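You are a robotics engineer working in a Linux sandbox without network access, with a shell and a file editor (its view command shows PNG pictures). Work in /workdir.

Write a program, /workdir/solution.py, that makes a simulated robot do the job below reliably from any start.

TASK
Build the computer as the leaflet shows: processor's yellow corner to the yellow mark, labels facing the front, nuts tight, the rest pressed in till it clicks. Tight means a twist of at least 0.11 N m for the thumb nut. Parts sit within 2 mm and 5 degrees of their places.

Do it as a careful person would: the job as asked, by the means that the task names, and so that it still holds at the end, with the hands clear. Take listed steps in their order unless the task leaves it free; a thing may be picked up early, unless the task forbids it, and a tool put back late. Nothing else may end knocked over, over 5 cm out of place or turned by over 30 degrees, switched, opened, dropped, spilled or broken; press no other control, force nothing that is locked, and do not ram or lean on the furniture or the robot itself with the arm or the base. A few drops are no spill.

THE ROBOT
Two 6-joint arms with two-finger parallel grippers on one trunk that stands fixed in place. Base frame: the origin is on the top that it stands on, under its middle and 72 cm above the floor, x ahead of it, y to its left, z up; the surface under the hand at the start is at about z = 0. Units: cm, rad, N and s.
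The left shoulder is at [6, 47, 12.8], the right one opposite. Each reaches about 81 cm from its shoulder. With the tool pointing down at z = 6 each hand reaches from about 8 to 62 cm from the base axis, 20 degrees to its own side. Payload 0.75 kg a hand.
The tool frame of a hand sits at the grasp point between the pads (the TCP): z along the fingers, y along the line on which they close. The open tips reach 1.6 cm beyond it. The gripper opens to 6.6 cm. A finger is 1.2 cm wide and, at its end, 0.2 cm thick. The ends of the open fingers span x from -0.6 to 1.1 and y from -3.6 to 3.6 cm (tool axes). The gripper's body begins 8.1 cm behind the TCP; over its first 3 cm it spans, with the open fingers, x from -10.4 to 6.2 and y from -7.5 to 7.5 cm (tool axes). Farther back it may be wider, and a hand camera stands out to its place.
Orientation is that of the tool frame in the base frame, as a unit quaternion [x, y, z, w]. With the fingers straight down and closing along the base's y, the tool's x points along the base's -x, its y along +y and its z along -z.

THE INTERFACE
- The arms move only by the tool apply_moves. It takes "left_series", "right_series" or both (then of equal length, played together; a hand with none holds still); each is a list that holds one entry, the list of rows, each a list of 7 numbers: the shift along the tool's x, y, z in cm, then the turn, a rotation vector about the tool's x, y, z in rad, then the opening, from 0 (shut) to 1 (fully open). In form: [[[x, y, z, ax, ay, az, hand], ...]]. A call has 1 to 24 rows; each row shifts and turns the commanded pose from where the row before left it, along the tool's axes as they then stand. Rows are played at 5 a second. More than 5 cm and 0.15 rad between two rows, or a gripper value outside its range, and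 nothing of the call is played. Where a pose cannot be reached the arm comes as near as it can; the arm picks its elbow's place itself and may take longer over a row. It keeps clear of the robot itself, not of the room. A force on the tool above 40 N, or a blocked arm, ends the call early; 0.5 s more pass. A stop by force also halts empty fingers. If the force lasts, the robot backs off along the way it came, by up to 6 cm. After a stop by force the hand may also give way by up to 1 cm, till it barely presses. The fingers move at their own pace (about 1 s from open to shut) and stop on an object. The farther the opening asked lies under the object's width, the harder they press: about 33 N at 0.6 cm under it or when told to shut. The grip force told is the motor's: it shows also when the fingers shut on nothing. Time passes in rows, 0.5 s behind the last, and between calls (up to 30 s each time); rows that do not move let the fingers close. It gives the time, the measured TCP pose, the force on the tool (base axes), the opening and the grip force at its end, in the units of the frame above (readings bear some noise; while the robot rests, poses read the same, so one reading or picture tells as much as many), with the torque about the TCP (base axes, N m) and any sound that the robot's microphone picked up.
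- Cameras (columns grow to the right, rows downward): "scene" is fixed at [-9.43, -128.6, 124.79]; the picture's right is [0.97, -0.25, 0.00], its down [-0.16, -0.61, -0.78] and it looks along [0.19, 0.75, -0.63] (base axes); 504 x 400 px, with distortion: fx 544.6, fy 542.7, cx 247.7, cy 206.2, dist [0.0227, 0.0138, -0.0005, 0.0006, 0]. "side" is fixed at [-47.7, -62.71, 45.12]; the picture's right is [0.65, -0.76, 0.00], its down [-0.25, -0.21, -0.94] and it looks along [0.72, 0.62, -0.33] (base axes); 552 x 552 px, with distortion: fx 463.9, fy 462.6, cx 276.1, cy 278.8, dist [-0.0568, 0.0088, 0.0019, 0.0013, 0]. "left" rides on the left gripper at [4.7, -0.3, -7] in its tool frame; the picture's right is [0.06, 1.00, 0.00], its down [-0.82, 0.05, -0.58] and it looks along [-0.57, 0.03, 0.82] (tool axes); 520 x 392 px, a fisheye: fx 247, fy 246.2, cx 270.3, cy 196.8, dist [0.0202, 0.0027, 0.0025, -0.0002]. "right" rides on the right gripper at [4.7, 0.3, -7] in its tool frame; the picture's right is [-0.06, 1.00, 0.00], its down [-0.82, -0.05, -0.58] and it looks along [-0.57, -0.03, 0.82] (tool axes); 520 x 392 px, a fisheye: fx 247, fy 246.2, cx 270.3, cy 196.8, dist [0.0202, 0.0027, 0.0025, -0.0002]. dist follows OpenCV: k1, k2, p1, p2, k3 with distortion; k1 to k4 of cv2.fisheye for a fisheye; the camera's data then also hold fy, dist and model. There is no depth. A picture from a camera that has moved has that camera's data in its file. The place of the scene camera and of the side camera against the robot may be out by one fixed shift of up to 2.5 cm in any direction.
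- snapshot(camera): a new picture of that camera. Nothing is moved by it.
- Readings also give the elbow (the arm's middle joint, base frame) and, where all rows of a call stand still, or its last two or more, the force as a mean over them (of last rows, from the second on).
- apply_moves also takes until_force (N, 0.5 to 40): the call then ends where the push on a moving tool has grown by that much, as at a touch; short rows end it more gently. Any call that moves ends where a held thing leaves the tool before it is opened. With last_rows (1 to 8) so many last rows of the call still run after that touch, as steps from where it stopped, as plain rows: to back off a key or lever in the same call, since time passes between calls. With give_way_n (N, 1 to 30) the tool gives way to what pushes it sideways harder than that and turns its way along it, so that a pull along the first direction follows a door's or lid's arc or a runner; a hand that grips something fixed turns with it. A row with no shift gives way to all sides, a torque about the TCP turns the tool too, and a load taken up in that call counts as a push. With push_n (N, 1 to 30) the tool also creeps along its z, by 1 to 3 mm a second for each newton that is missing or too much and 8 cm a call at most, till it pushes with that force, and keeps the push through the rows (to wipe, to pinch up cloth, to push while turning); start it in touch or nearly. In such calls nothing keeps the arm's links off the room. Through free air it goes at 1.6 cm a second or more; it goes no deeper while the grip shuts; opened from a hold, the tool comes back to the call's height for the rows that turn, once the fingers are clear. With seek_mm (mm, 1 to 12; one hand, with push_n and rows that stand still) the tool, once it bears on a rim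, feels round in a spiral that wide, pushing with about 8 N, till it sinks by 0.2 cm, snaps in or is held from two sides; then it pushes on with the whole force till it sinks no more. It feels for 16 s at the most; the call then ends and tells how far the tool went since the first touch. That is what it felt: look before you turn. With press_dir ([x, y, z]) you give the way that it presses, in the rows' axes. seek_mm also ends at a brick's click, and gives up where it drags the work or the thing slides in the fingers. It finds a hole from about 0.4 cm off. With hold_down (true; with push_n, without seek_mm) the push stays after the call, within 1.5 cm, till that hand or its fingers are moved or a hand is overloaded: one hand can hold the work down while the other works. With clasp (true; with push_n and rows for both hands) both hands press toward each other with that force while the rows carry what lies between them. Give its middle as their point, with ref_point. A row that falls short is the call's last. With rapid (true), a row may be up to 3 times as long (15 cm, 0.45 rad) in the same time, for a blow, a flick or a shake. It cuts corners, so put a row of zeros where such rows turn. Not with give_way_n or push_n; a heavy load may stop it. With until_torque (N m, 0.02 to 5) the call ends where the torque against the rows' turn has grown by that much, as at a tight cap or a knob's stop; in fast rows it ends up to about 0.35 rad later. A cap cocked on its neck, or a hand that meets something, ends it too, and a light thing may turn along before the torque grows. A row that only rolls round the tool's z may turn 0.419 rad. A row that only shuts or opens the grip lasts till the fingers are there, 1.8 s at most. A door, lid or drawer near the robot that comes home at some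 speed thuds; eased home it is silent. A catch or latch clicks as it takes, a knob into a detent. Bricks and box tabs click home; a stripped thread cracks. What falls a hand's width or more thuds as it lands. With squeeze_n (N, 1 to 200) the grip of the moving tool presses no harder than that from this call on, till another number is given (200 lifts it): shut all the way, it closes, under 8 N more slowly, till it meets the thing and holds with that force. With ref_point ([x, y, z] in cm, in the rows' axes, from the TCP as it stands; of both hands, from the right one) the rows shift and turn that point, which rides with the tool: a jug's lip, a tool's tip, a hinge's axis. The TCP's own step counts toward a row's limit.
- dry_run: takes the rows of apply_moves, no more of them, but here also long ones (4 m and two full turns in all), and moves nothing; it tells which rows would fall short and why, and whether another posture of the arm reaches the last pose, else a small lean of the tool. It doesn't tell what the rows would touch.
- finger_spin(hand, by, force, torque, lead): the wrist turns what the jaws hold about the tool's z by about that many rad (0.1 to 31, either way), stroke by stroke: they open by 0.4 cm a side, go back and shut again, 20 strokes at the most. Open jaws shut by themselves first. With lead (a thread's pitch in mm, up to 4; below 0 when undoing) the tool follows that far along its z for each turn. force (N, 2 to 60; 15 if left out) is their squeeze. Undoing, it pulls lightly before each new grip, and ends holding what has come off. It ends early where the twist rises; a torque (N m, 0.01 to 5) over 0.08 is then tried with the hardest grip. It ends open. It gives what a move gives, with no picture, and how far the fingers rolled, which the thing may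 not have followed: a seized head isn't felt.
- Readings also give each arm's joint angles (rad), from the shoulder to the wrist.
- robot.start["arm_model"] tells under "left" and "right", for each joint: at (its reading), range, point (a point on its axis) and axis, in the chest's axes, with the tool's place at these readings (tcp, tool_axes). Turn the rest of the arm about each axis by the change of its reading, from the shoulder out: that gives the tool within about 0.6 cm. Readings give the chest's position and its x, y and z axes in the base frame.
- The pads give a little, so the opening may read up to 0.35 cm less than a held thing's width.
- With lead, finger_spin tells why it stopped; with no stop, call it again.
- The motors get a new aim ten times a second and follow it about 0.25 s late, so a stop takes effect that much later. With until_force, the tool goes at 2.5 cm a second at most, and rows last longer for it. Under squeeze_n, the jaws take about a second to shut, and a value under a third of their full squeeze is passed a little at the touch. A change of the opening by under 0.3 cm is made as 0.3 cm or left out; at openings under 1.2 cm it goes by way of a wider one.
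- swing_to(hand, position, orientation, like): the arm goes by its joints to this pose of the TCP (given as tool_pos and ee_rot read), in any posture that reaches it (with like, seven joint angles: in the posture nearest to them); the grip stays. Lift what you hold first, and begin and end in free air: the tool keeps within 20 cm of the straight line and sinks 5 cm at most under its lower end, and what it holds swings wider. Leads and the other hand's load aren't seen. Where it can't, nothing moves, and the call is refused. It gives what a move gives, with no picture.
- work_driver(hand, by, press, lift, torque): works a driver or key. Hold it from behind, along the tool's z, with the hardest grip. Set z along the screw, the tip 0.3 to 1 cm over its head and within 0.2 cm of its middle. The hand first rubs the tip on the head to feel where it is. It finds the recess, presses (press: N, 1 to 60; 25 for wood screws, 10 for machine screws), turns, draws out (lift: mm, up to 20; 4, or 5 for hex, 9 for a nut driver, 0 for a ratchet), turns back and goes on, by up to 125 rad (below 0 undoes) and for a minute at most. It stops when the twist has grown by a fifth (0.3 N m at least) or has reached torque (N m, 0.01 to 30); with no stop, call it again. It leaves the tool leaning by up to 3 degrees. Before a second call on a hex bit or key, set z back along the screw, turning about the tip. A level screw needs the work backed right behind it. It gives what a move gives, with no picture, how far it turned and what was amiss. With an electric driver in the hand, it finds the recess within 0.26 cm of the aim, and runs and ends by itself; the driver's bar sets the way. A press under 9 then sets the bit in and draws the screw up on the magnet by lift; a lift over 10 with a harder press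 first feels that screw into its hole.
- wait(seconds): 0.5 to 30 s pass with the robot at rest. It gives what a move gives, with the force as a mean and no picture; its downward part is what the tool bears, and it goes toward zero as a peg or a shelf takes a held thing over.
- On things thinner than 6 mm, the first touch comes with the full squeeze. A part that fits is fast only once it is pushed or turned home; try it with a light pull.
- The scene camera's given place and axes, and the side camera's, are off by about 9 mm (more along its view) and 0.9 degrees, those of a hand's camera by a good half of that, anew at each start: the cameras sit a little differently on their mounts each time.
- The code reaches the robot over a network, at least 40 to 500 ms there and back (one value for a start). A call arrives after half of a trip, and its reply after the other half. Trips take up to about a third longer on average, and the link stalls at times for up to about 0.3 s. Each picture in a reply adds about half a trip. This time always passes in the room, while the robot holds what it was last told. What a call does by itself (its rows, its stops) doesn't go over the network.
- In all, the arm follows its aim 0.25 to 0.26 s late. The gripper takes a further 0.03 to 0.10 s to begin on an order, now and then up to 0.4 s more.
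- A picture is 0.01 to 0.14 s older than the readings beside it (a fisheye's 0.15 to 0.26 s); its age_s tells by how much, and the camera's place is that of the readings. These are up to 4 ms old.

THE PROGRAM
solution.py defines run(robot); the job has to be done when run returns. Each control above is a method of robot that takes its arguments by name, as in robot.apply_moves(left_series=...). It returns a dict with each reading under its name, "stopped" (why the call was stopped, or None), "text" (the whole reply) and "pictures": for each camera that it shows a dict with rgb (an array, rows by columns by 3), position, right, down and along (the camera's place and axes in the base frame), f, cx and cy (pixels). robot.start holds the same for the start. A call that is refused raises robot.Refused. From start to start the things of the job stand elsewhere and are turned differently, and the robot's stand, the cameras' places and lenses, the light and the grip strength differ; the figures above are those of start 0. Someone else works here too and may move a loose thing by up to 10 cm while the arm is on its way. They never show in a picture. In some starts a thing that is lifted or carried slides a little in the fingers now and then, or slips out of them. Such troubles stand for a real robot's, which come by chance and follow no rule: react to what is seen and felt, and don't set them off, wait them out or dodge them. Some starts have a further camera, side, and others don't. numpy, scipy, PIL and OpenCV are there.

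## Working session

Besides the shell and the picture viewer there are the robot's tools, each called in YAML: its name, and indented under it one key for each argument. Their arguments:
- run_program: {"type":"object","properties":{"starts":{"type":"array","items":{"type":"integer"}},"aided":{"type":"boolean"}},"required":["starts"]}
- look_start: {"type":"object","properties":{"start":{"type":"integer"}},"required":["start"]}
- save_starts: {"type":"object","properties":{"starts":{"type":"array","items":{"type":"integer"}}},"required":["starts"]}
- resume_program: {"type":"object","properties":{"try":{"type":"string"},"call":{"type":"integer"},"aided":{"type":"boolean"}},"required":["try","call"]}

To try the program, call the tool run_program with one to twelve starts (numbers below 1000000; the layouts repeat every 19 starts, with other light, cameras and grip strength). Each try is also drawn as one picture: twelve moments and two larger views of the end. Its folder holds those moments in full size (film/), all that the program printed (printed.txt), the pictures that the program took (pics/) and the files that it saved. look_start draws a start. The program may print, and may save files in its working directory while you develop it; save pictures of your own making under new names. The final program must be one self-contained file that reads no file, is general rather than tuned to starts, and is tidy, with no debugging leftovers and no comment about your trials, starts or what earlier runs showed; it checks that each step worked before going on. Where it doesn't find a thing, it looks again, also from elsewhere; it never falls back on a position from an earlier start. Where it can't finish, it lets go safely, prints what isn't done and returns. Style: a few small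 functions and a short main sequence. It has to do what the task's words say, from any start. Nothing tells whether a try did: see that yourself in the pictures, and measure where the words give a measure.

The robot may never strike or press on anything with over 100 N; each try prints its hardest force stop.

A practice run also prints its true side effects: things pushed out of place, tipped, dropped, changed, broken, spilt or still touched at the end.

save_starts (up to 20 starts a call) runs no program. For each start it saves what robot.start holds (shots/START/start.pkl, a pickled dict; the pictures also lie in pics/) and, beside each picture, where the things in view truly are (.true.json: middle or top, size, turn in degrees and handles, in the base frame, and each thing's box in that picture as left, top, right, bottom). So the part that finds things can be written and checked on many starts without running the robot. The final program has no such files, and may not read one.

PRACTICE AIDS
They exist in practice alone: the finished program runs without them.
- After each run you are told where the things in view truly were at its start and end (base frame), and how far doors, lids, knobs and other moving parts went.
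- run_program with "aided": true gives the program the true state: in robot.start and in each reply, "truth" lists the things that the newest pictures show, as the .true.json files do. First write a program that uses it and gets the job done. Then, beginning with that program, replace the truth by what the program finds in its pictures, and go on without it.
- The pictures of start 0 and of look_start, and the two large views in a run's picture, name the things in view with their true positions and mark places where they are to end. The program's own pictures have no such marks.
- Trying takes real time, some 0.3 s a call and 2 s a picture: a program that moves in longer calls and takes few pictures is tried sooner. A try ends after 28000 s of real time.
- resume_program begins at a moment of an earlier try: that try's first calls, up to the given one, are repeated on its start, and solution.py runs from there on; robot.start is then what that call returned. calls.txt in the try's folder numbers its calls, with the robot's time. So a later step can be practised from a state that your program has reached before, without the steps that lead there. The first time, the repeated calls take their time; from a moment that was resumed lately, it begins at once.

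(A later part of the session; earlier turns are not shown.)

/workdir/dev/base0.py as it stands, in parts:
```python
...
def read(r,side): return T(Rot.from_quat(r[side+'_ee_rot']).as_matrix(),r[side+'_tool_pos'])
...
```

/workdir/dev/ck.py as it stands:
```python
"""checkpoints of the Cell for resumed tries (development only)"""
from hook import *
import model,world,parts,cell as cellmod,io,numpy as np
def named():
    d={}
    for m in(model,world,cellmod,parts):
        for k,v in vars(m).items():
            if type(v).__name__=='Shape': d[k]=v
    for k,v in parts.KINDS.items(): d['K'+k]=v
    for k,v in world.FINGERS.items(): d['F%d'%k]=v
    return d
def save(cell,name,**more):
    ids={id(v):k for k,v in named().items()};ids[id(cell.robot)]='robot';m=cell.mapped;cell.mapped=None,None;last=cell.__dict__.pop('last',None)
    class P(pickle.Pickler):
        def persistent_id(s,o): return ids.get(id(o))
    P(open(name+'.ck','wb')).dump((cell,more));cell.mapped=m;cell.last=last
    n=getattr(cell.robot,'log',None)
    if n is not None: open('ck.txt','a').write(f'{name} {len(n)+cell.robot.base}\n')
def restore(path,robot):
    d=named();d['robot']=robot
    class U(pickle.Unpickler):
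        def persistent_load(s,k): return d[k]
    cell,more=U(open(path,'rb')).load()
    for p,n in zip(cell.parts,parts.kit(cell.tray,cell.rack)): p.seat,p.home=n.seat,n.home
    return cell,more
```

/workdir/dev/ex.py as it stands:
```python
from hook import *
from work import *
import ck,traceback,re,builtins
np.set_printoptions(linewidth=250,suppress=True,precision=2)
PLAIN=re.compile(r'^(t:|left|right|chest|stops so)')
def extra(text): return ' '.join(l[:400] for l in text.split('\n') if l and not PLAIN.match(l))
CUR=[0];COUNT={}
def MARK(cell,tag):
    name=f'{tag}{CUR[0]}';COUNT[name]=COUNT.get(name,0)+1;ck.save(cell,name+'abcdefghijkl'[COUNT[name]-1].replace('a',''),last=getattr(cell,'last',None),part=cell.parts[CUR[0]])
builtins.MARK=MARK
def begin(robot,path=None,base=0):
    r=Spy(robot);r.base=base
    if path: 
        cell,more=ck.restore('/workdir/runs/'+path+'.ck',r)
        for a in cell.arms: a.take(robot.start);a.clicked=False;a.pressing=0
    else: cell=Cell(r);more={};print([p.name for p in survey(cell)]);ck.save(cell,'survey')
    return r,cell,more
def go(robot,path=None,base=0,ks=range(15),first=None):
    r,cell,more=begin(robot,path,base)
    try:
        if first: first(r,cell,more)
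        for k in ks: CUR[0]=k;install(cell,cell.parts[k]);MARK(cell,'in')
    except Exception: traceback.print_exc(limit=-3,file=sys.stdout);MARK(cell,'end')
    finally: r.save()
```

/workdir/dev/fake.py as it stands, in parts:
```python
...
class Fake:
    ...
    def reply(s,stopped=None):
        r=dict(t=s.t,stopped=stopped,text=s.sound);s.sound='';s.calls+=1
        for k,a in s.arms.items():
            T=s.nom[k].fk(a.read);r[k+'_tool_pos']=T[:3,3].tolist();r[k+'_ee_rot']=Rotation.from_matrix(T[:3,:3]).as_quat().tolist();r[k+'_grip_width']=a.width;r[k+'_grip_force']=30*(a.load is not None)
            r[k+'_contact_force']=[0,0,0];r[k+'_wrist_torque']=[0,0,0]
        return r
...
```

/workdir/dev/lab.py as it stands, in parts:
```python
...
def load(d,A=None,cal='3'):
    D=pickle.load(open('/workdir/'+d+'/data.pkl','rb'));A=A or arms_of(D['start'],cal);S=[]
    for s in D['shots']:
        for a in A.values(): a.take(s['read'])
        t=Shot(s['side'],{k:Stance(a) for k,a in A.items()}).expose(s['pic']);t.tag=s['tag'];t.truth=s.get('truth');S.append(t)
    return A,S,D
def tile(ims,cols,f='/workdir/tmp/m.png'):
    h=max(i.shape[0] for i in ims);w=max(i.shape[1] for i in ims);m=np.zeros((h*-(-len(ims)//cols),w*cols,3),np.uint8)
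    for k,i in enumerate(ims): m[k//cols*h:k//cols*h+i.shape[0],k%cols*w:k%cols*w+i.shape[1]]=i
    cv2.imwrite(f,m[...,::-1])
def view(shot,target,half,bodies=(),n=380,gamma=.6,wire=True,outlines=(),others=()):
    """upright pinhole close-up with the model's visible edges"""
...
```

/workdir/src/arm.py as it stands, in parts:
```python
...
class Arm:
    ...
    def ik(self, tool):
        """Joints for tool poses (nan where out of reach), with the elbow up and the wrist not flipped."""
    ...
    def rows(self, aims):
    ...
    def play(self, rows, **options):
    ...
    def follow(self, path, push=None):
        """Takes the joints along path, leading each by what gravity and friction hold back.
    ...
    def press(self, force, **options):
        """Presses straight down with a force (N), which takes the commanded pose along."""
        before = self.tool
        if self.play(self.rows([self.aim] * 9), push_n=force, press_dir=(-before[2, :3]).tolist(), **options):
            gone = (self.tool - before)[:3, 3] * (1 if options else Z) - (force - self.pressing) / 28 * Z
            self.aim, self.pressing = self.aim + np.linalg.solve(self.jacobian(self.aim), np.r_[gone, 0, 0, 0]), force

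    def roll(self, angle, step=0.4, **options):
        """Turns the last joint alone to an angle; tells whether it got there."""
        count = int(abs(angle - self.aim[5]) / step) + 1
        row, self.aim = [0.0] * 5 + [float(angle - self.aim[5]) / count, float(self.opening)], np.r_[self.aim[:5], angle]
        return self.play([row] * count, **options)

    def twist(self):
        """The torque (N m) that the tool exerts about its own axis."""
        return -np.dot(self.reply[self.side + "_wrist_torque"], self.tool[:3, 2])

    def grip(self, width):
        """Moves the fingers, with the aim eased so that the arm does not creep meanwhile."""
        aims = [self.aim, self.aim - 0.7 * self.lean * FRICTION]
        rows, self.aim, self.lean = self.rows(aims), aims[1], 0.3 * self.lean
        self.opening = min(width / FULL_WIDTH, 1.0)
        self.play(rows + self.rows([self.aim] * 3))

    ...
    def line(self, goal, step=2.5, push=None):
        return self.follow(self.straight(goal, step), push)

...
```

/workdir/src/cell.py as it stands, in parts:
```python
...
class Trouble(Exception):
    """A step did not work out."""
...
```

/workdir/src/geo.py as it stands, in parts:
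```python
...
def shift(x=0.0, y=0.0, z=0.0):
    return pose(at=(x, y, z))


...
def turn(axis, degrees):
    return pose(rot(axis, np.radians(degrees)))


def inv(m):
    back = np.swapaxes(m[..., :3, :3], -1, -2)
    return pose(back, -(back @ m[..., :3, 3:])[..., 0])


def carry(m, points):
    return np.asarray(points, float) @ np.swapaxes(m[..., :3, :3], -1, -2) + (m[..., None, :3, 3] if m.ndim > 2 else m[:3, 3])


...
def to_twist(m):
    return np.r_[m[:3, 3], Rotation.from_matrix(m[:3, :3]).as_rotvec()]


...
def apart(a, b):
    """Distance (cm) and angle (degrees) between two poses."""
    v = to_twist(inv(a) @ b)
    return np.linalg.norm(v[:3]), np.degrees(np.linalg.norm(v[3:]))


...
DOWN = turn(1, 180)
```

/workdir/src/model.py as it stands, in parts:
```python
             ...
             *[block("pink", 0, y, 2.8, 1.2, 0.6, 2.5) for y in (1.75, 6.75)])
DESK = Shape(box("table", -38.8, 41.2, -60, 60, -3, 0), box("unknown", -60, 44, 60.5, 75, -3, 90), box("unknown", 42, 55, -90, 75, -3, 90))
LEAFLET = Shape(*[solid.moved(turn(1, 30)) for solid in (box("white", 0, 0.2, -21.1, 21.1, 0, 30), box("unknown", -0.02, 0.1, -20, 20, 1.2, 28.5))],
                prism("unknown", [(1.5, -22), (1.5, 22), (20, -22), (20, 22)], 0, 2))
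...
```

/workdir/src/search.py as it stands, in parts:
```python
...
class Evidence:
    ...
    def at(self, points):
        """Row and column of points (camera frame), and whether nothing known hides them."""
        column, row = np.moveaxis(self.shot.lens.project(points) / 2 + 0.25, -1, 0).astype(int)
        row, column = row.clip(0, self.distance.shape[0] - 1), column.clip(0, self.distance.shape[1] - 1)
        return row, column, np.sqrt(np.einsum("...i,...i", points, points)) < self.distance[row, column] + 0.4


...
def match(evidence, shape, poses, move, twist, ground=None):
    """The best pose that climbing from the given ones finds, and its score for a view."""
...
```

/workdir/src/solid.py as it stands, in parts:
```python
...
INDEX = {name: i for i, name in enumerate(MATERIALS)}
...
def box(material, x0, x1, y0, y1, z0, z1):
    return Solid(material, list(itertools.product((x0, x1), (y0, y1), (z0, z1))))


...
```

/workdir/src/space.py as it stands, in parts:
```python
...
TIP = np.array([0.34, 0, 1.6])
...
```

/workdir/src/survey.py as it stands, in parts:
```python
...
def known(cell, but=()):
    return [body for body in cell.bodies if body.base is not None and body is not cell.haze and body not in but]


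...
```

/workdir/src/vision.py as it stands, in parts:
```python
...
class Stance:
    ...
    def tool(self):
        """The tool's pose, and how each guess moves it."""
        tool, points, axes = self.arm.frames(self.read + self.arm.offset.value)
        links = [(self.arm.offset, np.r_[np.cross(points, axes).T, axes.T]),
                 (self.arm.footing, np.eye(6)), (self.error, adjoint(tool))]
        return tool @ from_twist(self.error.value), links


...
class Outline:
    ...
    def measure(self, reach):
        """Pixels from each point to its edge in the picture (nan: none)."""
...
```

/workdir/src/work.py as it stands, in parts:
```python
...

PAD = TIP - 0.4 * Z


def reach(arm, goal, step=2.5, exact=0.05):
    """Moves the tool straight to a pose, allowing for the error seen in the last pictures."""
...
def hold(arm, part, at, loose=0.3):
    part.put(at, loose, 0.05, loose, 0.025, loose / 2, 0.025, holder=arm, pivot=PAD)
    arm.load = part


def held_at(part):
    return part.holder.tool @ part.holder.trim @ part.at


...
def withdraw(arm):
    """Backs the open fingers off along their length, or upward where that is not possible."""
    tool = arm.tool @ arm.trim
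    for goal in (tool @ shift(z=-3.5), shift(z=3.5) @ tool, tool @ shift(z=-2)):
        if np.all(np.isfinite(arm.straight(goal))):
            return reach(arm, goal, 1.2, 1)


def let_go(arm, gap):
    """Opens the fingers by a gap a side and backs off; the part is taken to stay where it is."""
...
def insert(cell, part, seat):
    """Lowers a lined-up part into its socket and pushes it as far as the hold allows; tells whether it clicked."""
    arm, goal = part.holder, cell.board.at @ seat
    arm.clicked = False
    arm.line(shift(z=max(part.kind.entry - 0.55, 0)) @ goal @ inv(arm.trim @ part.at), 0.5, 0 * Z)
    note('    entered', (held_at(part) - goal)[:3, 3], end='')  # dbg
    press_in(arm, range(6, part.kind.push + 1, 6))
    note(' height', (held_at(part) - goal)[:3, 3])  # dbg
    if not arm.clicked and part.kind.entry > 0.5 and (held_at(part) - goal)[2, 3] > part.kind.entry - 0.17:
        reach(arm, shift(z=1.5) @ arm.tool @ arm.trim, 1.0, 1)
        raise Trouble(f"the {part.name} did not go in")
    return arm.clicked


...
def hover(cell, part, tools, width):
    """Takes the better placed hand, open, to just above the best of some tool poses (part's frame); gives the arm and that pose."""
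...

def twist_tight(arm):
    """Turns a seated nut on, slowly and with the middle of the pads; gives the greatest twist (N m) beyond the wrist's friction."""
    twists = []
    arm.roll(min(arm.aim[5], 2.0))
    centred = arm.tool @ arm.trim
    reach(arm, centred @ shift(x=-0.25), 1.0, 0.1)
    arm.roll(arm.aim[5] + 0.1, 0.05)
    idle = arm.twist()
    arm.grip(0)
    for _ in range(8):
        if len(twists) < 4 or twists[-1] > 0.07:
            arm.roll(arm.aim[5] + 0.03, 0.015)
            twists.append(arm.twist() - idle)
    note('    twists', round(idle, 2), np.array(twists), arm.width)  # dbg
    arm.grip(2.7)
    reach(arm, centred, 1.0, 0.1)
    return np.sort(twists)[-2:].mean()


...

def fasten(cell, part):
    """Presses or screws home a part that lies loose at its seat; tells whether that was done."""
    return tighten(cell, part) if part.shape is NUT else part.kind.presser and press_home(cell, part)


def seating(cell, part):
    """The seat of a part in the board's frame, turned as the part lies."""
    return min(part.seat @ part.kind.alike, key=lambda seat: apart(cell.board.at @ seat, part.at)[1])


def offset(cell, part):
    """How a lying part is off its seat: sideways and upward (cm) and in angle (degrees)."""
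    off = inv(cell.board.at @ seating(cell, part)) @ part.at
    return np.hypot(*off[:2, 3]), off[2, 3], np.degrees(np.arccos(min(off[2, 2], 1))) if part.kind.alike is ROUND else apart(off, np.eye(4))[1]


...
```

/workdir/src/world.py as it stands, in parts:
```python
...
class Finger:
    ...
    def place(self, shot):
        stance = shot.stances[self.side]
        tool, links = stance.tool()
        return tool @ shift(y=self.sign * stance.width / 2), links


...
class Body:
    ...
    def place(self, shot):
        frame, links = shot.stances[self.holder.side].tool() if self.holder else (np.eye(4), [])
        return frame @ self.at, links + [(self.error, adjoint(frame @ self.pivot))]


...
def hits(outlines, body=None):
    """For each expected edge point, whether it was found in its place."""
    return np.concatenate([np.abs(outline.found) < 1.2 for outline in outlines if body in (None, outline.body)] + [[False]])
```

```bash
cd /workdir; cat src/solid.py src/search.py; cat dev/hook.py; sed -n 1,103p dev/lab.py
```

```text
from geo import *
from scipy.spatial import ConvexHull


# ---------------------------------------------------------------- shapes, made of convex solids

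# the looks of each material: its colour in the usual light, and the spread of its brightness and of its tint (log units)
MATERIALS = dict(
    unknown=[(110, 105, 100, 0.9, 0.35)], table=[(165, 126, 68, 0.15, 0.035), (115, 86, 46, 0.3, 0.05)],
    pink=[(178, 125, 132, 0.2, 0.035), (105, 71, 74, 0.3, 0.035)], board=[(46, 90, 56, 0.25, 0.09)], green=[(50, 108, 60, 0.3, 0.09)],
    black=[(38, 35, 31, 0.33, 0.05), (49, 35, 36, 0.22, 0.06), (70, 71, 69, 0.33, 0.035)], grey=[(160, 158, 150, 0.33, 0.035)],
    metal=[(97, 95, 90, 0.45, 0.04), (100, 88, 76, 0.55, 0.13)], white=[(226, 220, 203, 0.2, 0.035), (150, 142, 128, 0.4, 0.04)],
    red=[(108, 22, 19, 0.3, 0.14)], blue=[(52, 78, 125, 0.35, 0.15)], orange=[(175, 95, 45, 0.33, 0.1)],
    blades=[(150, 78, 35, 0.4, 0.11), (30, 24, 20, 0.35, 0.09)], gold=[(147, 112, 38, 0.28, 0.08)], yellow=[(225, 185, 43, 0.2, 0.12)])
INDEX = {name: i for i, name in enumerate(MATERIALS)}


class Solid:
    def __init__(self, material, points):
        self.material, self.points = material, np.array(points, float)
        planes = ConvexHull(self.points).equations
        self.planes = planes[~np.tril(np.abs(planes[:, None] - planes).max(-1) < 1e-6, -1).any(1)]
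        on = np.abs(self.points @ self.planes[:, :3].T + self.planes[:, 3]) < 1e-6
        self.edges = [(self.points[[i, j]], self.planes[on[i] & on[j], :3][:2])
                      for i, j in np.argwhere(np.triu(on @ on.T.astype(int) >= 2, 1))]

    def moved(self, m):
        return Solid(self.material, carry(m, self.points))


def box(material, x0, x1, y0, y1, z0, z1):
    return Solid(material, list(itertools.product((x0, x1), (y0, y1), (z0, z1))))


def block(material, x, y, long_x, long_y, z0, z1):
    return box(material, x - long_x / 2, x + long_x / 2, y - long_y / 2, y + long_y / 2, z0, z1)


def prism(material, corners, z0, z1):
    return Solid(material, [(x, y, z) for x, y in corners for z in (z0, z1)])


def disc(material, x, y, diameter, z0, z1):
    angles = np.arange(16) * np.pi / 8
    return prism(material, np.c_[np.cos(angles), np.sin(angles)] * diameter * 0.505 + (x, y), z0, z1)


class Shape:
    """Solids that move as one, with points strewn along their edges."""

    def __init__(self, *solids):
        self.solids = solids
        self.materials = np.array([INDEX[s.material] for s in solids])
        self.corners = np.concatenate([s.points for s in solids])
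        self.centres = np.array([s.points.mean(0) for s in solids])
        self.radii = np.array([np.linalg.norm(s.points - s.points.mean(0), axis=1).max() for s in solids])
        most = max(len(s.planes) for s in solids)
        self.planes = np.array([np.resize(s.planes, (most, 4)) for s in solids])
        self.low, self.high = self.corners.min(0), self.corners.max(0)
        self.middle = (self.low + self.high) / 2

    def depth(self, points):
        """How far the points lie outside each solid (at least); below 0 inside."""
        return (np.tensordot(points, self.planes[..., :3], (-1, -1)) + self.planes[..., 3]).max(-1)

    def cast(self, origin, rays):
        """Distance along unit rays to the first solid, and its number."""
        toward = self.centres - origin
        square = (toward ** 2).sum(1) - self.radii ** 2
        ray, solid = np.nonzero(rays @ toward.T > np.where(square > 0, np.sqrt(np.abs(square)), -np.inf))
        slope = (self.planes[solid, :, :3] @ rays[ray, :, None])[..., 0] + 1e-12
        far = -(self.planes[..., :3] @ origin + self.planes[..., 3])[solid] / slope
        enter, leave = np.where(slope < 0, far, 0).max(1), np.where(slope > 0, far, np.inf).min(1)
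        hit = np.flatnonzero((enter < leave) & (enter > 0))
        hit = hit[np.argsort(-enter[hit])]
        distance, number = np.full(len(rays), np.inf), np.zeros(len(rays), int)
        distance[ray[hit]], number[ray[hit]] = enter[hit], solid[hit]
        return distance, number

    def marks(self):
        """Points along the edges: place, direction, both face normals, solid number and a rank for thinning."""
        rows, random = [np.zeros((0, 14))], np.random.default_rng(0)
        for number, solid in enumerate(self.solids):
            for (a, b), normals in solid.edges if solid.material != "unknown" else ():
                length = np.linalg.norm(b - a)
                count = int(min(length / 0.12 + 1, 150))
                rows.append(np.c_[a + np.outer(np.arange(0.5, count) / count, b - a),
                                  np.tile([*unit(b - a), *normals.ravel(), number], (count, 1)),
                                  (np.arange(count) * 0.618 + random.random()) % 1 * count / length])
        return np.concatenate(rows)

    def skin(self):
        """Points spread evenly over the open surface: places, normals times area, materials."""
        hulls = [ConvexHull(solid.points) for solid in self.solids]
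        corners = np.concatenate([hull.points[hull.simplices] for hull in hulls])
        normals = np.concatenate([hull.equations[:, :3] for hull in hulls])
        materials = np.repeat(self.materials, [len(hull.simplices) for hull in hulls])
        areas = np.linalg.norm(np.cross(corners[:, 1] - corners[:, 0], corners[:, 2] - corners[:, 0]), axis=1) / 2
        weights = areas / np.sqrt(np.bincount(materials, areas)[materials])
        count = 420
        face = np.searchsorted(np.cumsum(weights) / weights.sum(), np.arange(0.5, count) / count)
        mix = np.outer(np.arange(count), (0.7549, 0.5698)) % 1
        mix = np.where(mix.sum(1, keepdims=True) > 1, 1 - mix, mix)
        points = (np.c_[mix, 1 - mix.sum(1)][..., None] * corners[face]).sum(1)
        free = self.depth(points + np.multiply.outer((0.004, 0.3, 0.7, 1.1), normals[face])).min((0, 2)) > 0
        share = areas[face] / weights[face] * weights.sum() / count
        return points[free], (normals[face] * share[:, None])[free], materials[face][free]

    def hull_points(self):
        return self.frame_points(np.clip((self.high - self.low).max() / 8, 0.5, 1.2))

    def frame_points(self, step):
        """Points along all edges, about step apart."""
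        points = np.concatenate([np.linspace(a, b, int(np.linalg.norm(b - a) / step) + 2) for s in self.solids for (a, b), _ in s.edges])
        return points[np.unique(np.round(points / step * 1.6), axis=0, return_index=True)[1]]
from world import *


# ---------------------------------------------------------------- finding a shape by its colours

CUBE = pose(Rotation.create_group("O").as_matrix())
RANDOM = np.random.default_rng(1)


class Evidence:
    """How much better each material explains each pixel of a shot than the things already known do."""

    def __init__(self, shot, placed):
        self.shot, self.camera = shot, shot.camera()[0]
        tones = tone(cv2.resize(shot.rgb, None, fx=0.5, fy=0.5, interpolation=cv2.INTER_AREA))
        pixels = np.stack(np.mgrid[:tones.shape[0], :tones.shape[1]][::-1], -1) * 2 + 0.5
        self.rays = shot.lens.rays(pixels).reshape(-1, 3) @ self.camera[:3, :3].T
        self.misfits = np.stack([misfit(tones, m) for m in INDEX.values()])
        self.misfits = np.minimum(self.misfits, self.misfits[0] + 0.5) * ~shot.glare[::2, ::2]
        self.distance, self.material = np.where(shot.lens.inside(pixels), np.inf, -1), np.zeros(pixels.shape[:2], int)
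        self.add(placed)

    def add(self, placed):
        distance, material = (a.reshape(self.distance.shape) for a in trace(placed, self.camera[:3, 3], self.rays))
        self.material = np.where(distance < self.distance, material, self.material)
        self.distance = np.minimum(distance, self.distance)
        known = np.concatenate([self.misfits.min(0, keepdims=True), self.misfits[1:]])
        around = [np.roll(self.material, step, (0, 1)) for step in ((0, 0), (1, 1), (-1, 1), (1, -1), (-1, -1))]
        self.gains = np.clip(np.take_along_axis(known, np.array(around), 0).min(0) - self.misfits, -1.7, 3)

    def at(self, points):
        """Row and column of points (camera frame), and whether nothing known hides them."""
        column, row = np.moveaxis(self.shot.lens.project(points) / 2 + 0.25, -1, 0).astype(int)
        row, column = row.clip(0, self.distance.shape[0] - 1), column.clip(0, self.distance.shape[1] - 1)
        return row, column, np.sqrt(np.einsum("...i,...i", points, points)) < self.distance[row, column] + 0.4


def support(evidence, shape, poses):
    """For each pose, the evidence summed over the surface in view, and that surface (cm2 at the views' ranges)."""
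    points, normals, materials = shape.skin
    total = area = np.zeros(len(poses))
    for view, far in evidence:
        m = inv(view.camera) @ poses
        there = carry(m, points).astype(np.float32)
        row, column, seen = view.at(there)
        facing = (inv(m)[:, :3, 3] @ normals.T - (points * normals).sum(1)).clip(0) * seen * far ** 2 * np.einsum("...i,...i", there, there) ** -1.5
        total, area = total + (facing * view.gains[materials, row, column]).sum(1), area + facing.sum(1)
    return total, area


def jiggled(shape, poses, move, twist):
    """Random poses near the given ones; twist is a spread of angles, or one for each base axis."""
    size = np.exp(RANDOM.uniform(-1.5, 0.5, (2, len(poses), 1)))
    turns = Rotation.from_rotvec(RANDOM.normal(size=(len(poses), 3)) * twist * size[0]).as_matrix()
    middles = carry(poses, shape.middle[None])[:, 0] + RANDOM.normal(size=(len(poses), 3)) * (1, 1, 0.5) * move * size[1]
    return pose(turns @ poses[:, :3, :3], middles) @ shift(*-shape.middle)


def rested(shape, poses, ground):
    """The poses lowered or raised till they rest on the ground: mostly on the table or a mat, else on anything."""
    points = carry(poses, shape.hull_points)
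    floor = np.minimum(ground.height(points), np.where(RANDOM.random((len(poses), 1)) < 0.7, 0.6, 9))
    return pose(at=np.outer((floor - points[..., 2]).max(1), Z)) @ poses


def climb(evidence, shape, poses, move, twist, ground=None, rounds=9):
    """Improves the poses by random trials, dropping the weak ones; gives the best."""
    scores = support(evidence, shape, poses)[0]
    for done in np.linspace(0, 1, rounds):
        keep = np.argsort(-scores)[:int(20 - 17 * done)]
        trials = jiggled(shape, np.repeat(poses[keep], 120 // len(keep), 0), move * 0.25 ** done, np.multiply(twist, 0.25 ** done))
        trials = rested(shape, trials, ground) if ground else trials
        trials = np.concatenate([poses[keep, None], trials.reshape(len(keep), -1, 4, 4)], 1)
        scores = support(evidence, shape, trials.reshape(-1, 4, 4))[0].reshape(len(keep), -1)
        poses, scores = trials[np.arange(len(keep)), scores.argmax(1)], scores.max(1)
    return poses[scores.argmax()]


def seeing(evidence, point, count=4):
    """The nearest views in which a point is in sight, with their ranges."""
    found = []
    for view in evidence:
        there = carry(inv(view.camera), point + np.r_[np.eye(3), -np.eye(3)[:2]])
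        found.append((view, np.linalg.norm(there.mean(0)), view.at(there)[2].mean()))
    return [(view, far) for view, far, share in sorted(found, key=lambda f: f[1] / (f[2] + 1e-6))[:count] if share]


def seeds(evidence, shape, ground, count):
    """Places where the colours of a shape show and nothing known explains them."""
    step = float(np.clip(np.median(shape.high - shape.low) / 5, 0.3, 1.5))
    grid = np.stack(np.meshgrid(np.arange(-3, 70, step), np.arange(-58, 62, step), 0, indexing="ij"), -1)[:, :, 0]
    grid[..., 2] = ground.height(grid) + np.clip((shape.high - shape.low).min() / 2, 0.2, 1.5)
    materials, total, views = np.unique(shape.skin[2]), 0, 0.7
    share = np.bincount(shape.skin[2], np.linalg.norm(shape.skin[1], axis=1))[materials]
    for view in evidence:
        there = carry(inv(view.camera), grid.reshape(-1, 3)).reshape(grid.shape)
        row, column, seen = view.at(there)
        seen = seen * (np.linalg.norm(there, axis=-1) < 60) * (grid[..., 2] < 8)
        gains = view.gains[materials[share > 0.15 * share.sum()]].max(0)
        total, views = total + seen * gains[row, column].clip(-1), views + seen
    inner, outer = (cv2.GaussianBlur(total / views, (0, 0), np.median(shape.high - shape.low) / step * wide) for wide in (0.28, 0.9))
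    heat, found = (inner - 0.7 * outer) * np.where(ground.height(grid) < 0.7, 1, 0.5) * (inner > -0.3), []
    while len(found) < count and heat.max() > 0.05:
        found.append(grid[np.unravel_index(heat.argmax(), heat.shape)])
        heat[np.linalg.norm((grid - found[-1])[..., :2], axis=-1) < np.linalg.norm(shape.high - shape.low) * 0.5] = 0
    return found


def scattered(shape, point, ground, lies, count=500):
    """Random poses of a shape that rests about a point on one of the ways it may lie."""
    poses = pose(rot(2, RANDOM.uniform(0, 2 * np.pi, count))) @ lies[RANDOM.integers(len(lies), size=count)] @ shift(*-shape.middle)
    poses[:, :3, 3] += point + RANDOM.normal(size=(count, 3)) * np.linalg.norm(shape.high - shape.low) / 8
    return rested(shape, poses, ground)


def match(evidence, shape, poses, move, twist, ground=None):
    """The best pose that climbing from the given ones finds, and its score for a view."""
    evidence = seeing(evidence, np.median(carry(poses, shape.middle[None])[:, 0], 0))
    best = climb(evidence, shape, poses, move, twist, ground)
    if ground:
        size = shape.high - shape.low
        alike = CUBE[np.abs(np.abs(CUBE[:, :3, :3]) @ size - size).max(1) < 0.35 * size.max()]
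        best = climb(evidence, shape, rested(shape, best @ shift(*shape.middle) @ alike @ shift(*-shape.middle), ground), move, np.divide(twist, 2), ground)
    return best, support(evidence, shape, best[None])[0][0] / (len(evidence) + 0.7)
import pickle, sys, time, os
sys.path.insert(0,'/workdir/src'); sys.path.insert(0,'/workdir/dev')
class Spy:
    """robot wrapper that logs all calls (development only)"""
    def __init__(s,robot): s._r=robot; s.start=robot.start; s.Refused=robot.Refused; s.log=[]; s.last=robot.start; s.shots=[]; s.tag=''; s.base=0
    def __getattr__(s,name):
        def f(**k):
            r=getattr(s._r,name)(**k)
            lean={a:b for a,b in r.items() if a!='pictures'}
            if 't' in r: s.last=lean
            s.log.append((name,k,lean))
            for c,p in r.get('pictures',{}).items(): s.shots.append(dict(pic=p,side=c,tag=s.tag,read=s.last,truth=r.get('truth'),call=len(s.log)))
            return r
        return f
    def save(s): pickle.dump(dict(log=s.log,shots=s.shots,start=s.start),open('data.pkl','wb'))
"""offline tools: load logged shots as Shot objects, overlays, geometry refinement"""
import sys;sys.path.insert(0,'/workdir/dev')
from hook import *
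from space import *
import os
CAL3=dict(left=([-0.82,-0.05,-0.13,2.7,0.42,0.],[0.24,-0.07,0.28,*np.radians([0.24,0.34,-0.16])]),right=([-1.17,0.14,-0.39,1.08,2.39,-0.71],[0.2,-0.07,-0.18,*np.radians([-0.28,0.94,-1.14])]))
def arms_of(start,cal=None):
    class F: pass
    F.start=start;A={s:Arm(F,s) for s in('left','right')}
    if cal=='3':
        if os.path.exists('/workdir/dev/cal3.pkl'):
            c=pickle.load(open('/workdir/dev/cal3.pkl','rb'))
            for s,a in A.items(): a.offset.value,a.mount,a.mount_error.value,a.footing.value=(list(c[s])+[np.zeros(6)])[:4]
        else:
            for s,a in A.items(): a.offset.value=np.radians(CAL3[s][0])*a.signs;a.mount_error.value=np.array(CAL3[s][1])
    return A
def load(d,A=None,cal='3'):
    D=pickle.load(open('/workdir/'+d+'/data.pkl','rb'));A=A or arms_of(D['start'],cal);S=[]
    for s in D['shots']:
        for a in A.values(): a.take(s['read'])
        t=Shot(s['side'],{k:Stance(a) for k,a in A.items()}).expose(s['pic']);t.tag=s['tag'];t.truth=s.get('truth');S.append(t)
    return A,S,D
def tile(ims,cols,f='/workdir/tmp/m.png'):
    h=max(i.shape[0] for i in ims);w=max(i.shape[1] for i in ims);m=np.zeros((h*-(-len(ims)//cols),w*cols,3),np.uint8)
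    for k,i in enumerate(ims): m[k//cols*h:k//cols*h+i.shape[0],k%cols*w:k%cols*w+i.shape[1]]=i
    cv2.imwrite(f,m[...,::-1])
def view(shot,target,half,bodies=(),n=380,gamma=.6,wire=True,outlines=(),others=()):
    """upright pinhole close-up with the model's visible edges"""
    C=shot.camera()[0];target=np.array(target,float);d=target-C[:3,3];r=np.linalg.norm(d);d/=r;u=unit(np.cross(d,Z+[1e-3,0,0]));v=np.cross(d,u)
    i,j=np.meshgrid(*[np.linspace(-half,half,n)]*2);P=target+i[...,None]*u+j[...,None]*v
    im=cv2.remap(shot.rgb,shot.lens.project(carry(inv(C),P)),None,cv2.INTER_CUBIC);im=np.ascontiguousarray((255*(np.clip(im,0,255)/255.)**gamma).astype(np.uint8))
    def dots(W,col,rad=0):
        q=W-C[:3,3];ok=q@d>.1;q=q[ok];xy=(np.c_[q@u,q@v]*r/(q@d)[:,None]+half)/(2*half)*(n-1)
        for x,y in np.round(xy).astype(int):
            if 0<=x<n and 0<=y<n: cv2.circle(im,(int(x),int(y)),rad,col,-1)
    if wire:
        placed=[(b.shape,b.place(shot)[0]) for b in [*bodies,*others] if getattr(b,'base',0) is not None]
        for b in bodies:
            if getattr(b,'base',0) is None: continue
            W=[]
            for s in b.shape.solids:
                for (p,q),nn in s.edges:
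                    if nn[0]@nn[1]<.9: W.append(np.linspace(p,q,int(np.linalg.norm(p-q)/(half*2/n*5))+2))
            W=carry(b.place(shot)[0],np.concatenate(W));q=W-C[:3,3];far=np.linalg.norm(q,axis=1)
            dots(W[trace(placed,C[:3,3],q/far[:,None])[0]>far-.03],(255,0,255))
    for o in outlines:
        if o.shot is shot:
            f=o.measure(3);p,a=o.in_camera();ok=np.isfinite(f)
            dots(carry(C,p[~ok]),(255,0,0),1);dots(carry(C,(p+a*f[:,None]*np.linalg.norm(p,axis=1)[:,None]/shot.lens.focus)[ok]),(0,255,255),1)
    cv2.putText(im,f"az{np.degrees(np.arctan2(-d[1],-d[0])):.0f} el{np.degrees(np.arcsin(-d[2])):.0f} r{r:.0f}",(2,12),0,.45,(255,255,0),1);return im
def best(S,target,n,elmax=90,dmax=30,bodies=()):
    c=[]
    for s in S:
        C=s.camera()[0];d=np.array(target)-C[:3,3];r=np.linalg.norm(d)
        if r<dmax and s.lens.inside(s.lens.project(carry(inv(C),target)),35) and np.degrees(np.arcsin(-d[2]/r))<elmax and trace(staged(s,bodies),C[:3,3],d[None]/r)[0][0]>r-1: c.append((s,d/r,r))
    V=np.array([x[1] for x in c]);w=1/np.array([x[2] for x in c])**2;sel=[int(np.argmax(w))]
    while len(sel)<min(n,len(c)): sel.append(int(np.argmax(np.min(np.linalg.norm(V[:,None]-V[sel],axis=-1),1)*w)))
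    return [c[i][0] for i in sel]
def refine(body,outlines,reach,sig=.15):
    """one step on the bounding boxes of the body's solids; returns (lo,hi,sd) per solid"""
    sol=body.shape.solids;n=len(sol);H=np.tile(np.eye(6)/sig**2,(n,1,1));B=np.zeros((n,6));cnt=np.zeros(n)
    lo=np.array([s.points.min(0) for s in sol]);hi=np.array([s.points.max(0) for s in sol])
    for o in outlines:
        if o.body is not body: continue
        f,sl=o.measure(reach),o.slopes();ok=np.isfinite(f);k=o.marks[ok,12].astype(int);g=sl[ok,:3]@body.place(o.shot)[0][:3,:3];f=f[ok]
        t=(o.marks[ok,:3]-lo[k])/(hi-lo)[k];J=np.c_[g*(1-t),g*t];w=1/(1+(f/(.4*reach))**2)**2*.3
        np.add.at(H,k,w[:,None,None]*J[:,:,None]*J[:,None]);np.add.at(B,k,(w*f)[:,None]*J);np.add.at(cnt,k,1)
    d=np.linalg.solve(H,B[...,None])[...,0];sd=np.sqrt(np.diagonal(np.linalg.inv(H),axis1=1,axis2=2))
    l2,h2=lo+d[:,:3],hi+d[:,3:];thin=h2-l2<.01;m=(l2+h2)/2;l2=np.where(thin,m-.005,l2);h2=np.where(thin,m+.005,h2)
    body.shape=Shape(*[Solid(s.material,l2[i]+(s.points-lo[i])/(hi-lo)[i]*(h2-l2)[i]) for i,s in enumerate(sol)])
    return l2,h2,sd,cnt
def report(body,res):
    l,h,sd,cnt=res
    for i,s in enumerate(body.shape.solids):
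        q=lambda v,e:f"{v:.2f}"+('?' if e>.06 else '')
        if cnt[i]>10: print(i,s.material,' '.join(f"{'xyz'[a]} {q(l[i,a],sd[i,a])}..{q(h[i,a],sd[i,a+3])}" for a in range(3)),f"c {(l+h)[i,0]/2:.2f},{(l+h)[i,1]/2:.2f} n{cnt[i]:.0f}")
def rms(outlines):
    f=np.concatenate([o.measure(3) for o in outlines]);return f"n {len(f)} found {np.isfinite(f).mean():.2f} mad {np.nanmedian(np.abs(f)):.2f}"
def savecal(A): pickle.dump({s:(a.offset.value,a.mount,a.mount_error.value,a.footing.value) for s,a in A.items()},open('/workdir/dev/cal3.pkl','wb'))
def showcal(A):
    for a in A.values(): print(np.degrees(a.offset.value).round(2),a.footing.value[:3].round(2),a.mount_error.value[:3].round(3),np.degrees(a.mount_error.value[3:]).round(2))
def recell(run):
    """a Cell calibrated on the logged board shots of a run; and all its shots"""
    import survey
    D=pickle.load(open('/workdir/'+run+'/data.pkl','rb'))
    class R: start=D['start']
    cell=survey.Cell(R);A={a.side:a for a in cell.arms};_,S,_=load(run,A);used=[]
    for side in('right','left'):
        n=0
        for s in S:
            if s.side!=side or s.tag!='board': continue
            at=cell.board.at if n>1 else survey.sight_board(cell,s)
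            if at is not None and cell.board.base is None: cell.board.put(shift(*at[:2,3])@turn(2,heading(at)),5,5,.03,.001,.001,.2);survey.furnish(cell,cell.board.at)
            if at is not None and survey.align(cell,s,at): n+=1;used.append(s);survey.calibrate(cell,used,[cell.board],(4,));survey.furnish(cell,cell.board.at)
    return cell,S,used,D
def raw(shot,bodies=(),gamma=.7):
    im=np.ascontiguousarray((255*(np.clip(shot.rgb,0,255)/255.)**gamma).astype(np.uint8));C=shot.camera()[0]
    placed=staged(shot,bodies)
    for b in bodies:
        if b.base is None or b.name in('stand','haze'): continue
        W=carry(b.place(shot)[0],b.shape.frame_points(.35));q=W-C[:3,3];far=np.linalg.norm(q,axis=1);W=W[trace(placed,C[:3,3],q/far[:,None])[0]>far-.05]
        px=shot.lens.project(carry(inv(C),W));px=px[shot.lens.inside(px)].round().astype(int);im[px[:,1],px[:,0]]=(255,0,255)
    return np.ascontiguousarray(im[::-1,::-1])
```

View /workdir/tmp/m.png

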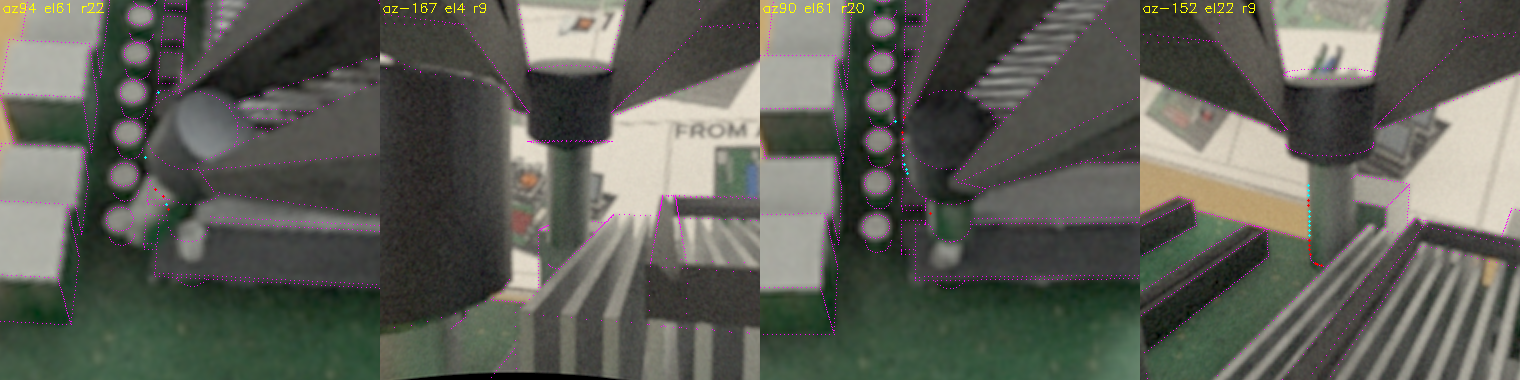

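```bash
cd /workdir; python - <<'E'
import re
def sub(f,a,b,n=1):
    s=open('src/'+f).read(); assert a in s,(f,a); open('src/'+f,'w').write(s.replace(a,b) if n==0 else s.replace(a,b,n))
sub('solid.py',"yellow=[(225, 185, 43, 0.2, 0.12)])","yellow=[(225, 185, 43, 0.2, 0.12)],\n    backdrop=[(110, 105, 100, 0.9, 0.35), (226, 220, 203, 0.2, 0.035)])")
sub('solid.py','if solid.material != "unknown" else ()','if solid.material not in ("unknown", "backdrop") else ()')
sub('vision.py',"np.full(len(rays), np.inf), np.zeros(len(rays), int)\n    for shape","np.full(len(rays), np.inf), np.full(len(rays), INDEX[\"backdrop\"])\n    for shape")
sub('search.py',"""        known = np.concatenate([self.misfits.min(0, keepdims=True), self.misfits[1:]])
""","""        known = self.misfits.copy()
        known[[INDEX["unknown"], INDEX["backdrop"]]] = self.misfits.min(0)
""")
sub('model.py','box("unknown", -60, 44, 60.5, 75, -3, 90), box("unknown", 42, 55, -90, 75, -3, 90)','box("backdrop", -60, 44, 60.5, 75, -3, 90), box("backdrop", 42, 55, -90, 75, -3, 90)')
sub('model.py','box("unknown", -0.02, 0.1, -20','box("backdrop", -0.02, 0.1, -20')
sub('arm.py','''    def roll(self, angle, step=0.4, **options):
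        """Turns the last joint alone to an angle; tells whether it got there."""''','''    def roll(self, angle, step=0.4, rest=0, **options):
        """Turns the last joint alone to an angle and rests for some rows; tells whether it got there."""''')
sub('arm.py',"return self.play([row] * count, **options)","return self.play([row] * count + [[0.0] * 6 + row[6:]] * rest, **options)")
sub('arm.py',"def grip(self, width):","def grip(self, width, **options):")
sub('arm.py',"self.play(rows + self.rows([self.aim] * 3))","self.play(rows + self.rows([self.aim] * 3), **options)")
s=open('src/work.py').read()
a=s.index('def twist_tight');b=s.index('def fasten')
s=s[:a]+'''def take_nut(arm, aim, squeeze):
    """Winds the open hand back and grips the head of a nut anew."""
    arm.grip(2.7)
    arm.roll(-STROKE)
    if apart(arm.tool, aim)[0] > 0.12:
        reach(arm, aim, 1.0, 0.06)
    arm.grip(0, squeeze_n=squeeze)
    if not 1.3 < arm.width < 2.0:
        raise Trouble("the thumb nut was missed")


def twist_tight(arm):
    """Turns a seated nut on slowly, until the fingers slip; gives the twist (N m) that it took."""
    twists = [0]
    while len(twists) < 11 and (len(twists) < 6 or twists[-1] > 0.07) and min(twists[-2:]) < 0.19:
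        arm.roll(arm.aim[5] + 0.03, 0.015, 3)
        twists.append(arm.twist())
    note('    twists', np.array(twists), arm.width)  # dbg
    return np.sort(twists)[-2:].mean()


def tighten(cell, part):
    """Takes a nut that stands on its stud from straight above and turns it, stroke by stroke; tells whether it is tight."""
    arm, aim = hover(cell, part, (shift(z=4.45) @ DOWN)[None], 1.77)
    aim, travel, arm.trim = aim @ inv(arm.trim), aim[2, 3] - part.seat[2, 3] - 4.45, np.eye(4)
    aim = aim @ turn(2, np.degrees(arm.offset.value[5] - STROKE - arm.ik(aim)[5]))
    arm.grip(2.7)
    arm.roll(-STROKE)
    reach(arm, shift(z=1.3) @ aim, 1.0, 0.12)
    try:
        for stroke in range(14):
            head = shift(z=-min(0.06 * stroke, travel)) @ aim
            take_nut(arm, head @ shift(x=-0.1), 22)
            arm.line(shift(z=head[2, 3] - 0.06 - arm.tool[2, 3]) @ arm.tool, push=-1.5 * Z)
            free = arm.roll(STROKE, until_torque=0.08)
            arm.follow([arm.joints], 0 * Z)
            note(f"    {stroke} {arm.read[5]:.1f} {arm.tool[2, 3] - head[2, 3]:.2f}", end='')  # dbg
            if not free:
                take_nut(arm, head @ shift(x=-0.28), 200)
                if twist_tight(arm) > 0.135:
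                    return True
        return False
    finally:
        arm.grip(2.7, squeeze_n=200)
        withdraw(arm)


'''+s[b:]
s=s.replace("PAD = TIP - 0.4 * Z\n","PAD, STROKE = TIP - 0.4 * Z, 2.85\n")
open('src/work.py','w').write(s)
E
cat > dev/t7.py <<'E'
from lab import *
from work import *
import ck
np.set_printoptions(linewidth=250,suppress=True,precision=2)
ims=[]
for f in sys.argv[2:]:
    cell,more=ck.restore('/workdir/runs/'+f+'.ck',None);shots,outl=more['last'];p=more['part']
    print(to_twist(inv(cell.board.at@seating(cell,p))@p.place(shots[0])[0])[:3],carry(inv(p.at),TIP))
    hold(p.holder,p,p.at)
    outl=measure(cell,shots,p,(12,7,4,3,2))
    print(p.place(shots[0])[0][:3,3]-(cell.board.at@p.seat)[:3,3],p.place(shots[0])[0][:3,2],carry(inv(p.at),TIP),[ (len(o.marks),hits([o]).mean().round(2)) for o in outl if o.body is p])
    c=carry(p.place(shots[0])[0],p.shape.middle)
    B=[b for b in cell.bodies[3:]]+cell.fingers[cell.arms[0]]+cell.fingers[cell.arms[1]]
    ims+=[view(s,c-.4*Z,float(sys.argv[1]),B,380,outlines=[o for o in outl if o.body is p]) for s in shots[-2:]]
tile(ims,4)
E
cd dev; python t7.py 3.5 027_start14/over7 027_start14/over7b
```

```text
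[ 0.05 -0.05  1.35] [0.01 0.07 3.4 ]
[0.18 0.09 1.33] [-0.07 -0.04  1.  ] [0.01 0.13 3.42] [(14, np.float64(0.4)), (59, np.float64(0.47))]
[-0.02 -0.02  1.37] [0.01 0.06 3.35]
[0.01 0.04 1.23] [-0.    0.01  1.  ] [0.02 0.07 3.48] [(9, np.float64(0.6)), (61, np.float64(0.55))]
```

View /workdir/tmp/m.png

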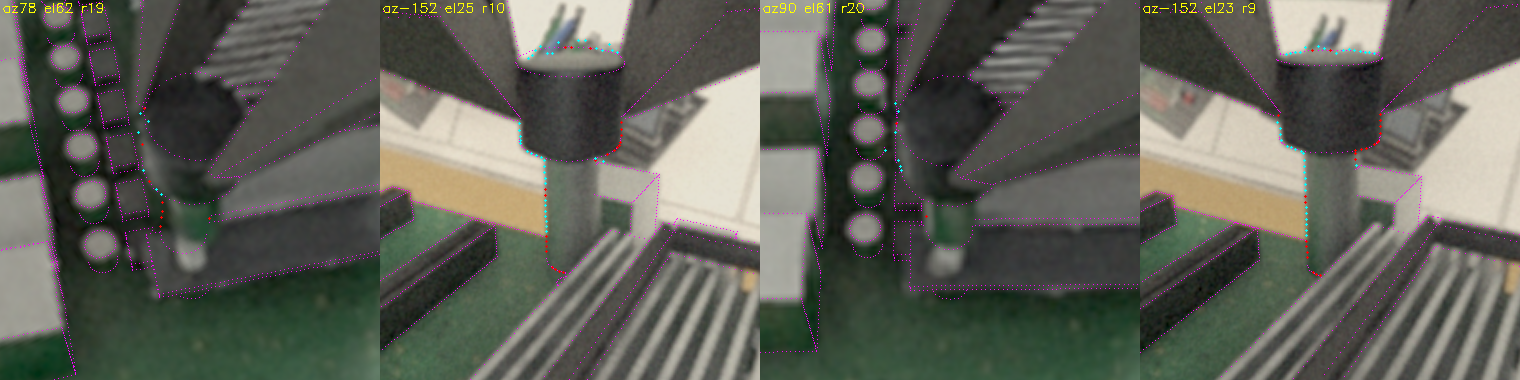

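```bash
cd /workdir; python - <<'E'
def sub(f,a,b,n=1):
    s=open('src/'+f).read(); assert a in s,(f,a); open('src/'+f,'w').write(s.replace(a,b,n))
sub('work.py','''    if not arm.clicked and part.kind.entry > 0.5 and (held_at(part) - goal)[2, 3] > part.kind.entry - 0.17:
        reach''','''    blocked = lambda: not arm.clicked and part.kind.entry > 0.5 and (held_at(part) - goal)[2, 3] > part.kind.entry - 0.17
    if blocked():
        arm.press(max(part.kind.push, 8), seek_mm=4)
        note(' sought', (held_at(part) - goal)[:3, 3], arm.reply['text'][:300])  # dbg
        arm.follow([arm.joints], 0 * Z)
    if blocked():
        reach''')
E
cat > solution.py <<'E'
import sys; sys.path.insert(0,'/workdir/dev')
from ex import *
def first(r,cell,more):
    CUR[0]=7;p=cell.parts[7];seat=min(p.seat@p.kind.alike,key=lambda s:apart(cell.board.at@s,held_at(p))[1])
    insert(cell,p,seat);let_go(p.holder,.45);MARK(cell,'let')
def run(robot): go(robot,'027_start14/over7',885,range(7,9),first)
E
```

```text
(no output)
```

resume_program:
  try: "027_start14"
  call: 885

```text
start 14: the program ran to its end; ended at 2779 s after 535 calls; force stops 0; side effects: none; picture: runs/028_start14/film.png
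truly, at the start (base frame, cm): processor middle [23.1, -21.8, 1.5], turned -1.0 degrees; heat sink middle [53.3, -38.7, 1.7], turned 47.0 degrees; thumb nut middle [28.7, -17.2, 1.5], turned 155.0 degrees; thumb nut middle [29.3, -22.3, 2.6], turned -81.0 degrees; thumb nut middle [29.8, -25.8, 2.6], turned -81.0 degrees; thumb nut middle [30.4, -29.2, 2.6], turned -81.0 degrees; cooling fan middle [25.5, -36.6, 1.4], turned -22.0 degrees; memory stick middle [30.1, 35.5, 2.3], turned 25.0 degrees; memory stick middle [32.0, 31.4, 2.3], turned 25.0 degrees; graphics card middle [25.9, 44.7, 4.1], turned -65.0 degrees; network card middle [28.5, 40.5, 3.7], turned -65.0 degrees; disk drive middle [34.9, -32.6, 5.6], turned -81.0 degrees; disk drive middle [39.5, -31.8, 5.6], turned -81.0 degrees; coin cell middle [23.8, -26.5, 1.5], turned -81.0 degrees; beeper middle [16.3, -2.4, 0.6], turned 178.0 degrees; mainboard frame middle [33.8, 4.0, 2.5], turned -90.0 degrees
truly, at the end (base frame, cm): heat sink middle [35.7, 4.8, 4.4], turned 90.0 degrees; thumb nut middle [39.4, 10.3, 3.9], turned -167.0 degrees; thumb nut middle [32.6, 0.0, 5.3], turned 105.0 degrees; thumb nut middle [32.6, 9.4, 5.4], turned 58.0 degrees; thumb nut middle [38.6, 0.0, 5.3], turned -101.0 degrees; cooling fan middle [25.3, -36.5, 1.4], turned -21.0 degrees; memory stick middle [30.1, 35.5, 2.3], turned 25.0 degrees; memory stick middle [32.0, 31.4, 2.3], turned 25.0 degrees; graphics card middle [25.9, 44.7, 4.1], turned -65.0 degrees; network card middle [28.5, 40.5, 3.7], turned -65.0 degrees; disk drive middle [34.6, -32.4, 5.6], turned -80.0 degrees; disk drive middle [39.1, -31.6, 5.6], turned -80.0 degrees; coin cell middle [29.0, 18.3, 2.2], turned -85.0 degrees; beeper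 middle [25.8, 13.7, 2.6], turned -121.0 degrees; card holder middle [29.0, 38.0, 1.3], turned -65.0 degrees; parts holder middle [31.1, -26.9, 1.3], turned -80.0 degrees
    entered [0.03 0.24 1.06]    6N 5.74 8   height [0.18 0.37 1.05]
 sought [ 0.28  1.07 -0.1 ] t: 1597.1
left_tool_pos: [39.61, 16.82, 16.41]
left_ee_rot: [0.735, -0.533, 0.254, 0.333]
left_contact_force: [-0.8, 0.1, 0.4]
left_mean force: [-1.02, 0.33, 0.17]
left_wrist_torque: [-0.03, 0.0, 0.03]
left_grip_width: 6.6
left_grip_force: 0.1
left_joint angles: [0.422, 0.112, 0.0, 1.894, 0.991, 0.9
thumb nut: trying again, as the thumb nut could not be made out
thumb nut: trying again, as the thumb nut was not found
thumb nut: trying again, as the left arm was stopped: stopped in row 5 (left hand): the arm was blocked (upper arm on something outside); the commanded pose is now the measured one
thumb nut: trying again, as the thumb nut was not found
Traceback (most recent call last):
  File "/workdir/dev/ex.py", line 22, in go
    for k in ks: CUR[0]=k;install(cell,cell.parts[k]);MARK(cell,'in')
                          ~~~~~~~^^^^^^^^^^^^^^^^^^^^
  File "/workdir/src/work.py", line 334, in install
    raise Trouble(f"the {part.name} could not be built in")
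cell.Trouble: the thumb nut could not be built in
```

```bash
cd /workdir; cat > dev/st.py <<'E'
from hook import *
import numpy as np,re
D=pickle.load(open('/workdir/runs/'+sys.argv[1]+'/data.pkl','rb'))
PLAIN=re.compile(r'^(t:|left|right|chest|stops so)')
for i,(n,k,r) in enumerate(D['log']):
    if r.get('stopped') and 'torque' not in r['stopped'] or 'seek_mm' in k:
        s='left' if 'left_series' in k else 'right'
        print(i+1,s,' '.join(l[:300] for l in r['text'].split('\n') if l and not PLAIN.match(l)),r[s+'_tool_pos'],r[s+'_joint angles'],r[s+'_elbow'],r[s+'_contact_force'])
E
python dev/st.py 028_start14; grep -o '"range": [^]]*]' -r start0 | head -3; python - <<'E'
import pickle
s=pickle.load(open('/workdir/shots/14/start.pkl','rb'));print(s['arm_model']['left'])
E
```

```text
4 right the right tool went since the first touch: [-0.07, 0.4, -1.19] stopped in row 8 (right hand): it sank and bears again, or is held from two sides; the commanded pose is now the measured one [37.56, 10.38, 7.83] [1.21, 0.712, 0.0, 1.272, -1.038, 0.565, 1.384] [14.49, -24.5, 31.62] [-1.8, -1.8, 0.1]
385 left the left upper arm leant on something, up to 32 N stopped in row 5 (left hand): the arm was blocked (upper arm on something outside); the commanded pose is now the measured one [23.87, 33.51, 18.87] [1.079, -0.609, 0.0, 2.334, -0.511, 1.286, -1.22] [0.18, 57.81, 40.78] [2.4, -0.4, -0.9]
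{'at': [1.1013, 0.57945, 0.0, 0.75904, 0.00105, 1.82143, 1.09519], 'range': [[-3.05433, 3.05433], [-1.81514, 1.22173], [0.0, 0.0], [0.03491, 3.10669], [-3.05433, 3.05433], [-1.8326, 2.19911], [-3.05433, 3.05433]], 'point': [[6.0, 47.0, -4.8], [6.0, 47.0, 0.0], [6.0, 47.0, 0.0], [15.69, 27.91, 21.85], [24.49, 10.55, 26.45], [28.9, 1.87, 28.75], [28.8, 2.04, 18.28]], 'axis': [[0.0, 0.0, -1.0], [0.8918, 0.4525, 0.0], [0.0, 0.0, 0.0], [0.8918, 0.4525, 0.0], [-0.4403, 0.8678, -0.2302], [0.8919, 0.4522, -0.0011], [0.0092, -0.0158, 0.9998]], 'slides': [False, False, False, False, False, False, False], 'tcp': [28.72, 2.19, 8.78], 'tool_axes': [[-0.9999, 0.0054, 0.0085], [0.0056, 0.9999, 0.0158], [-0.0084, 0.0158, -0.9998]]}
```

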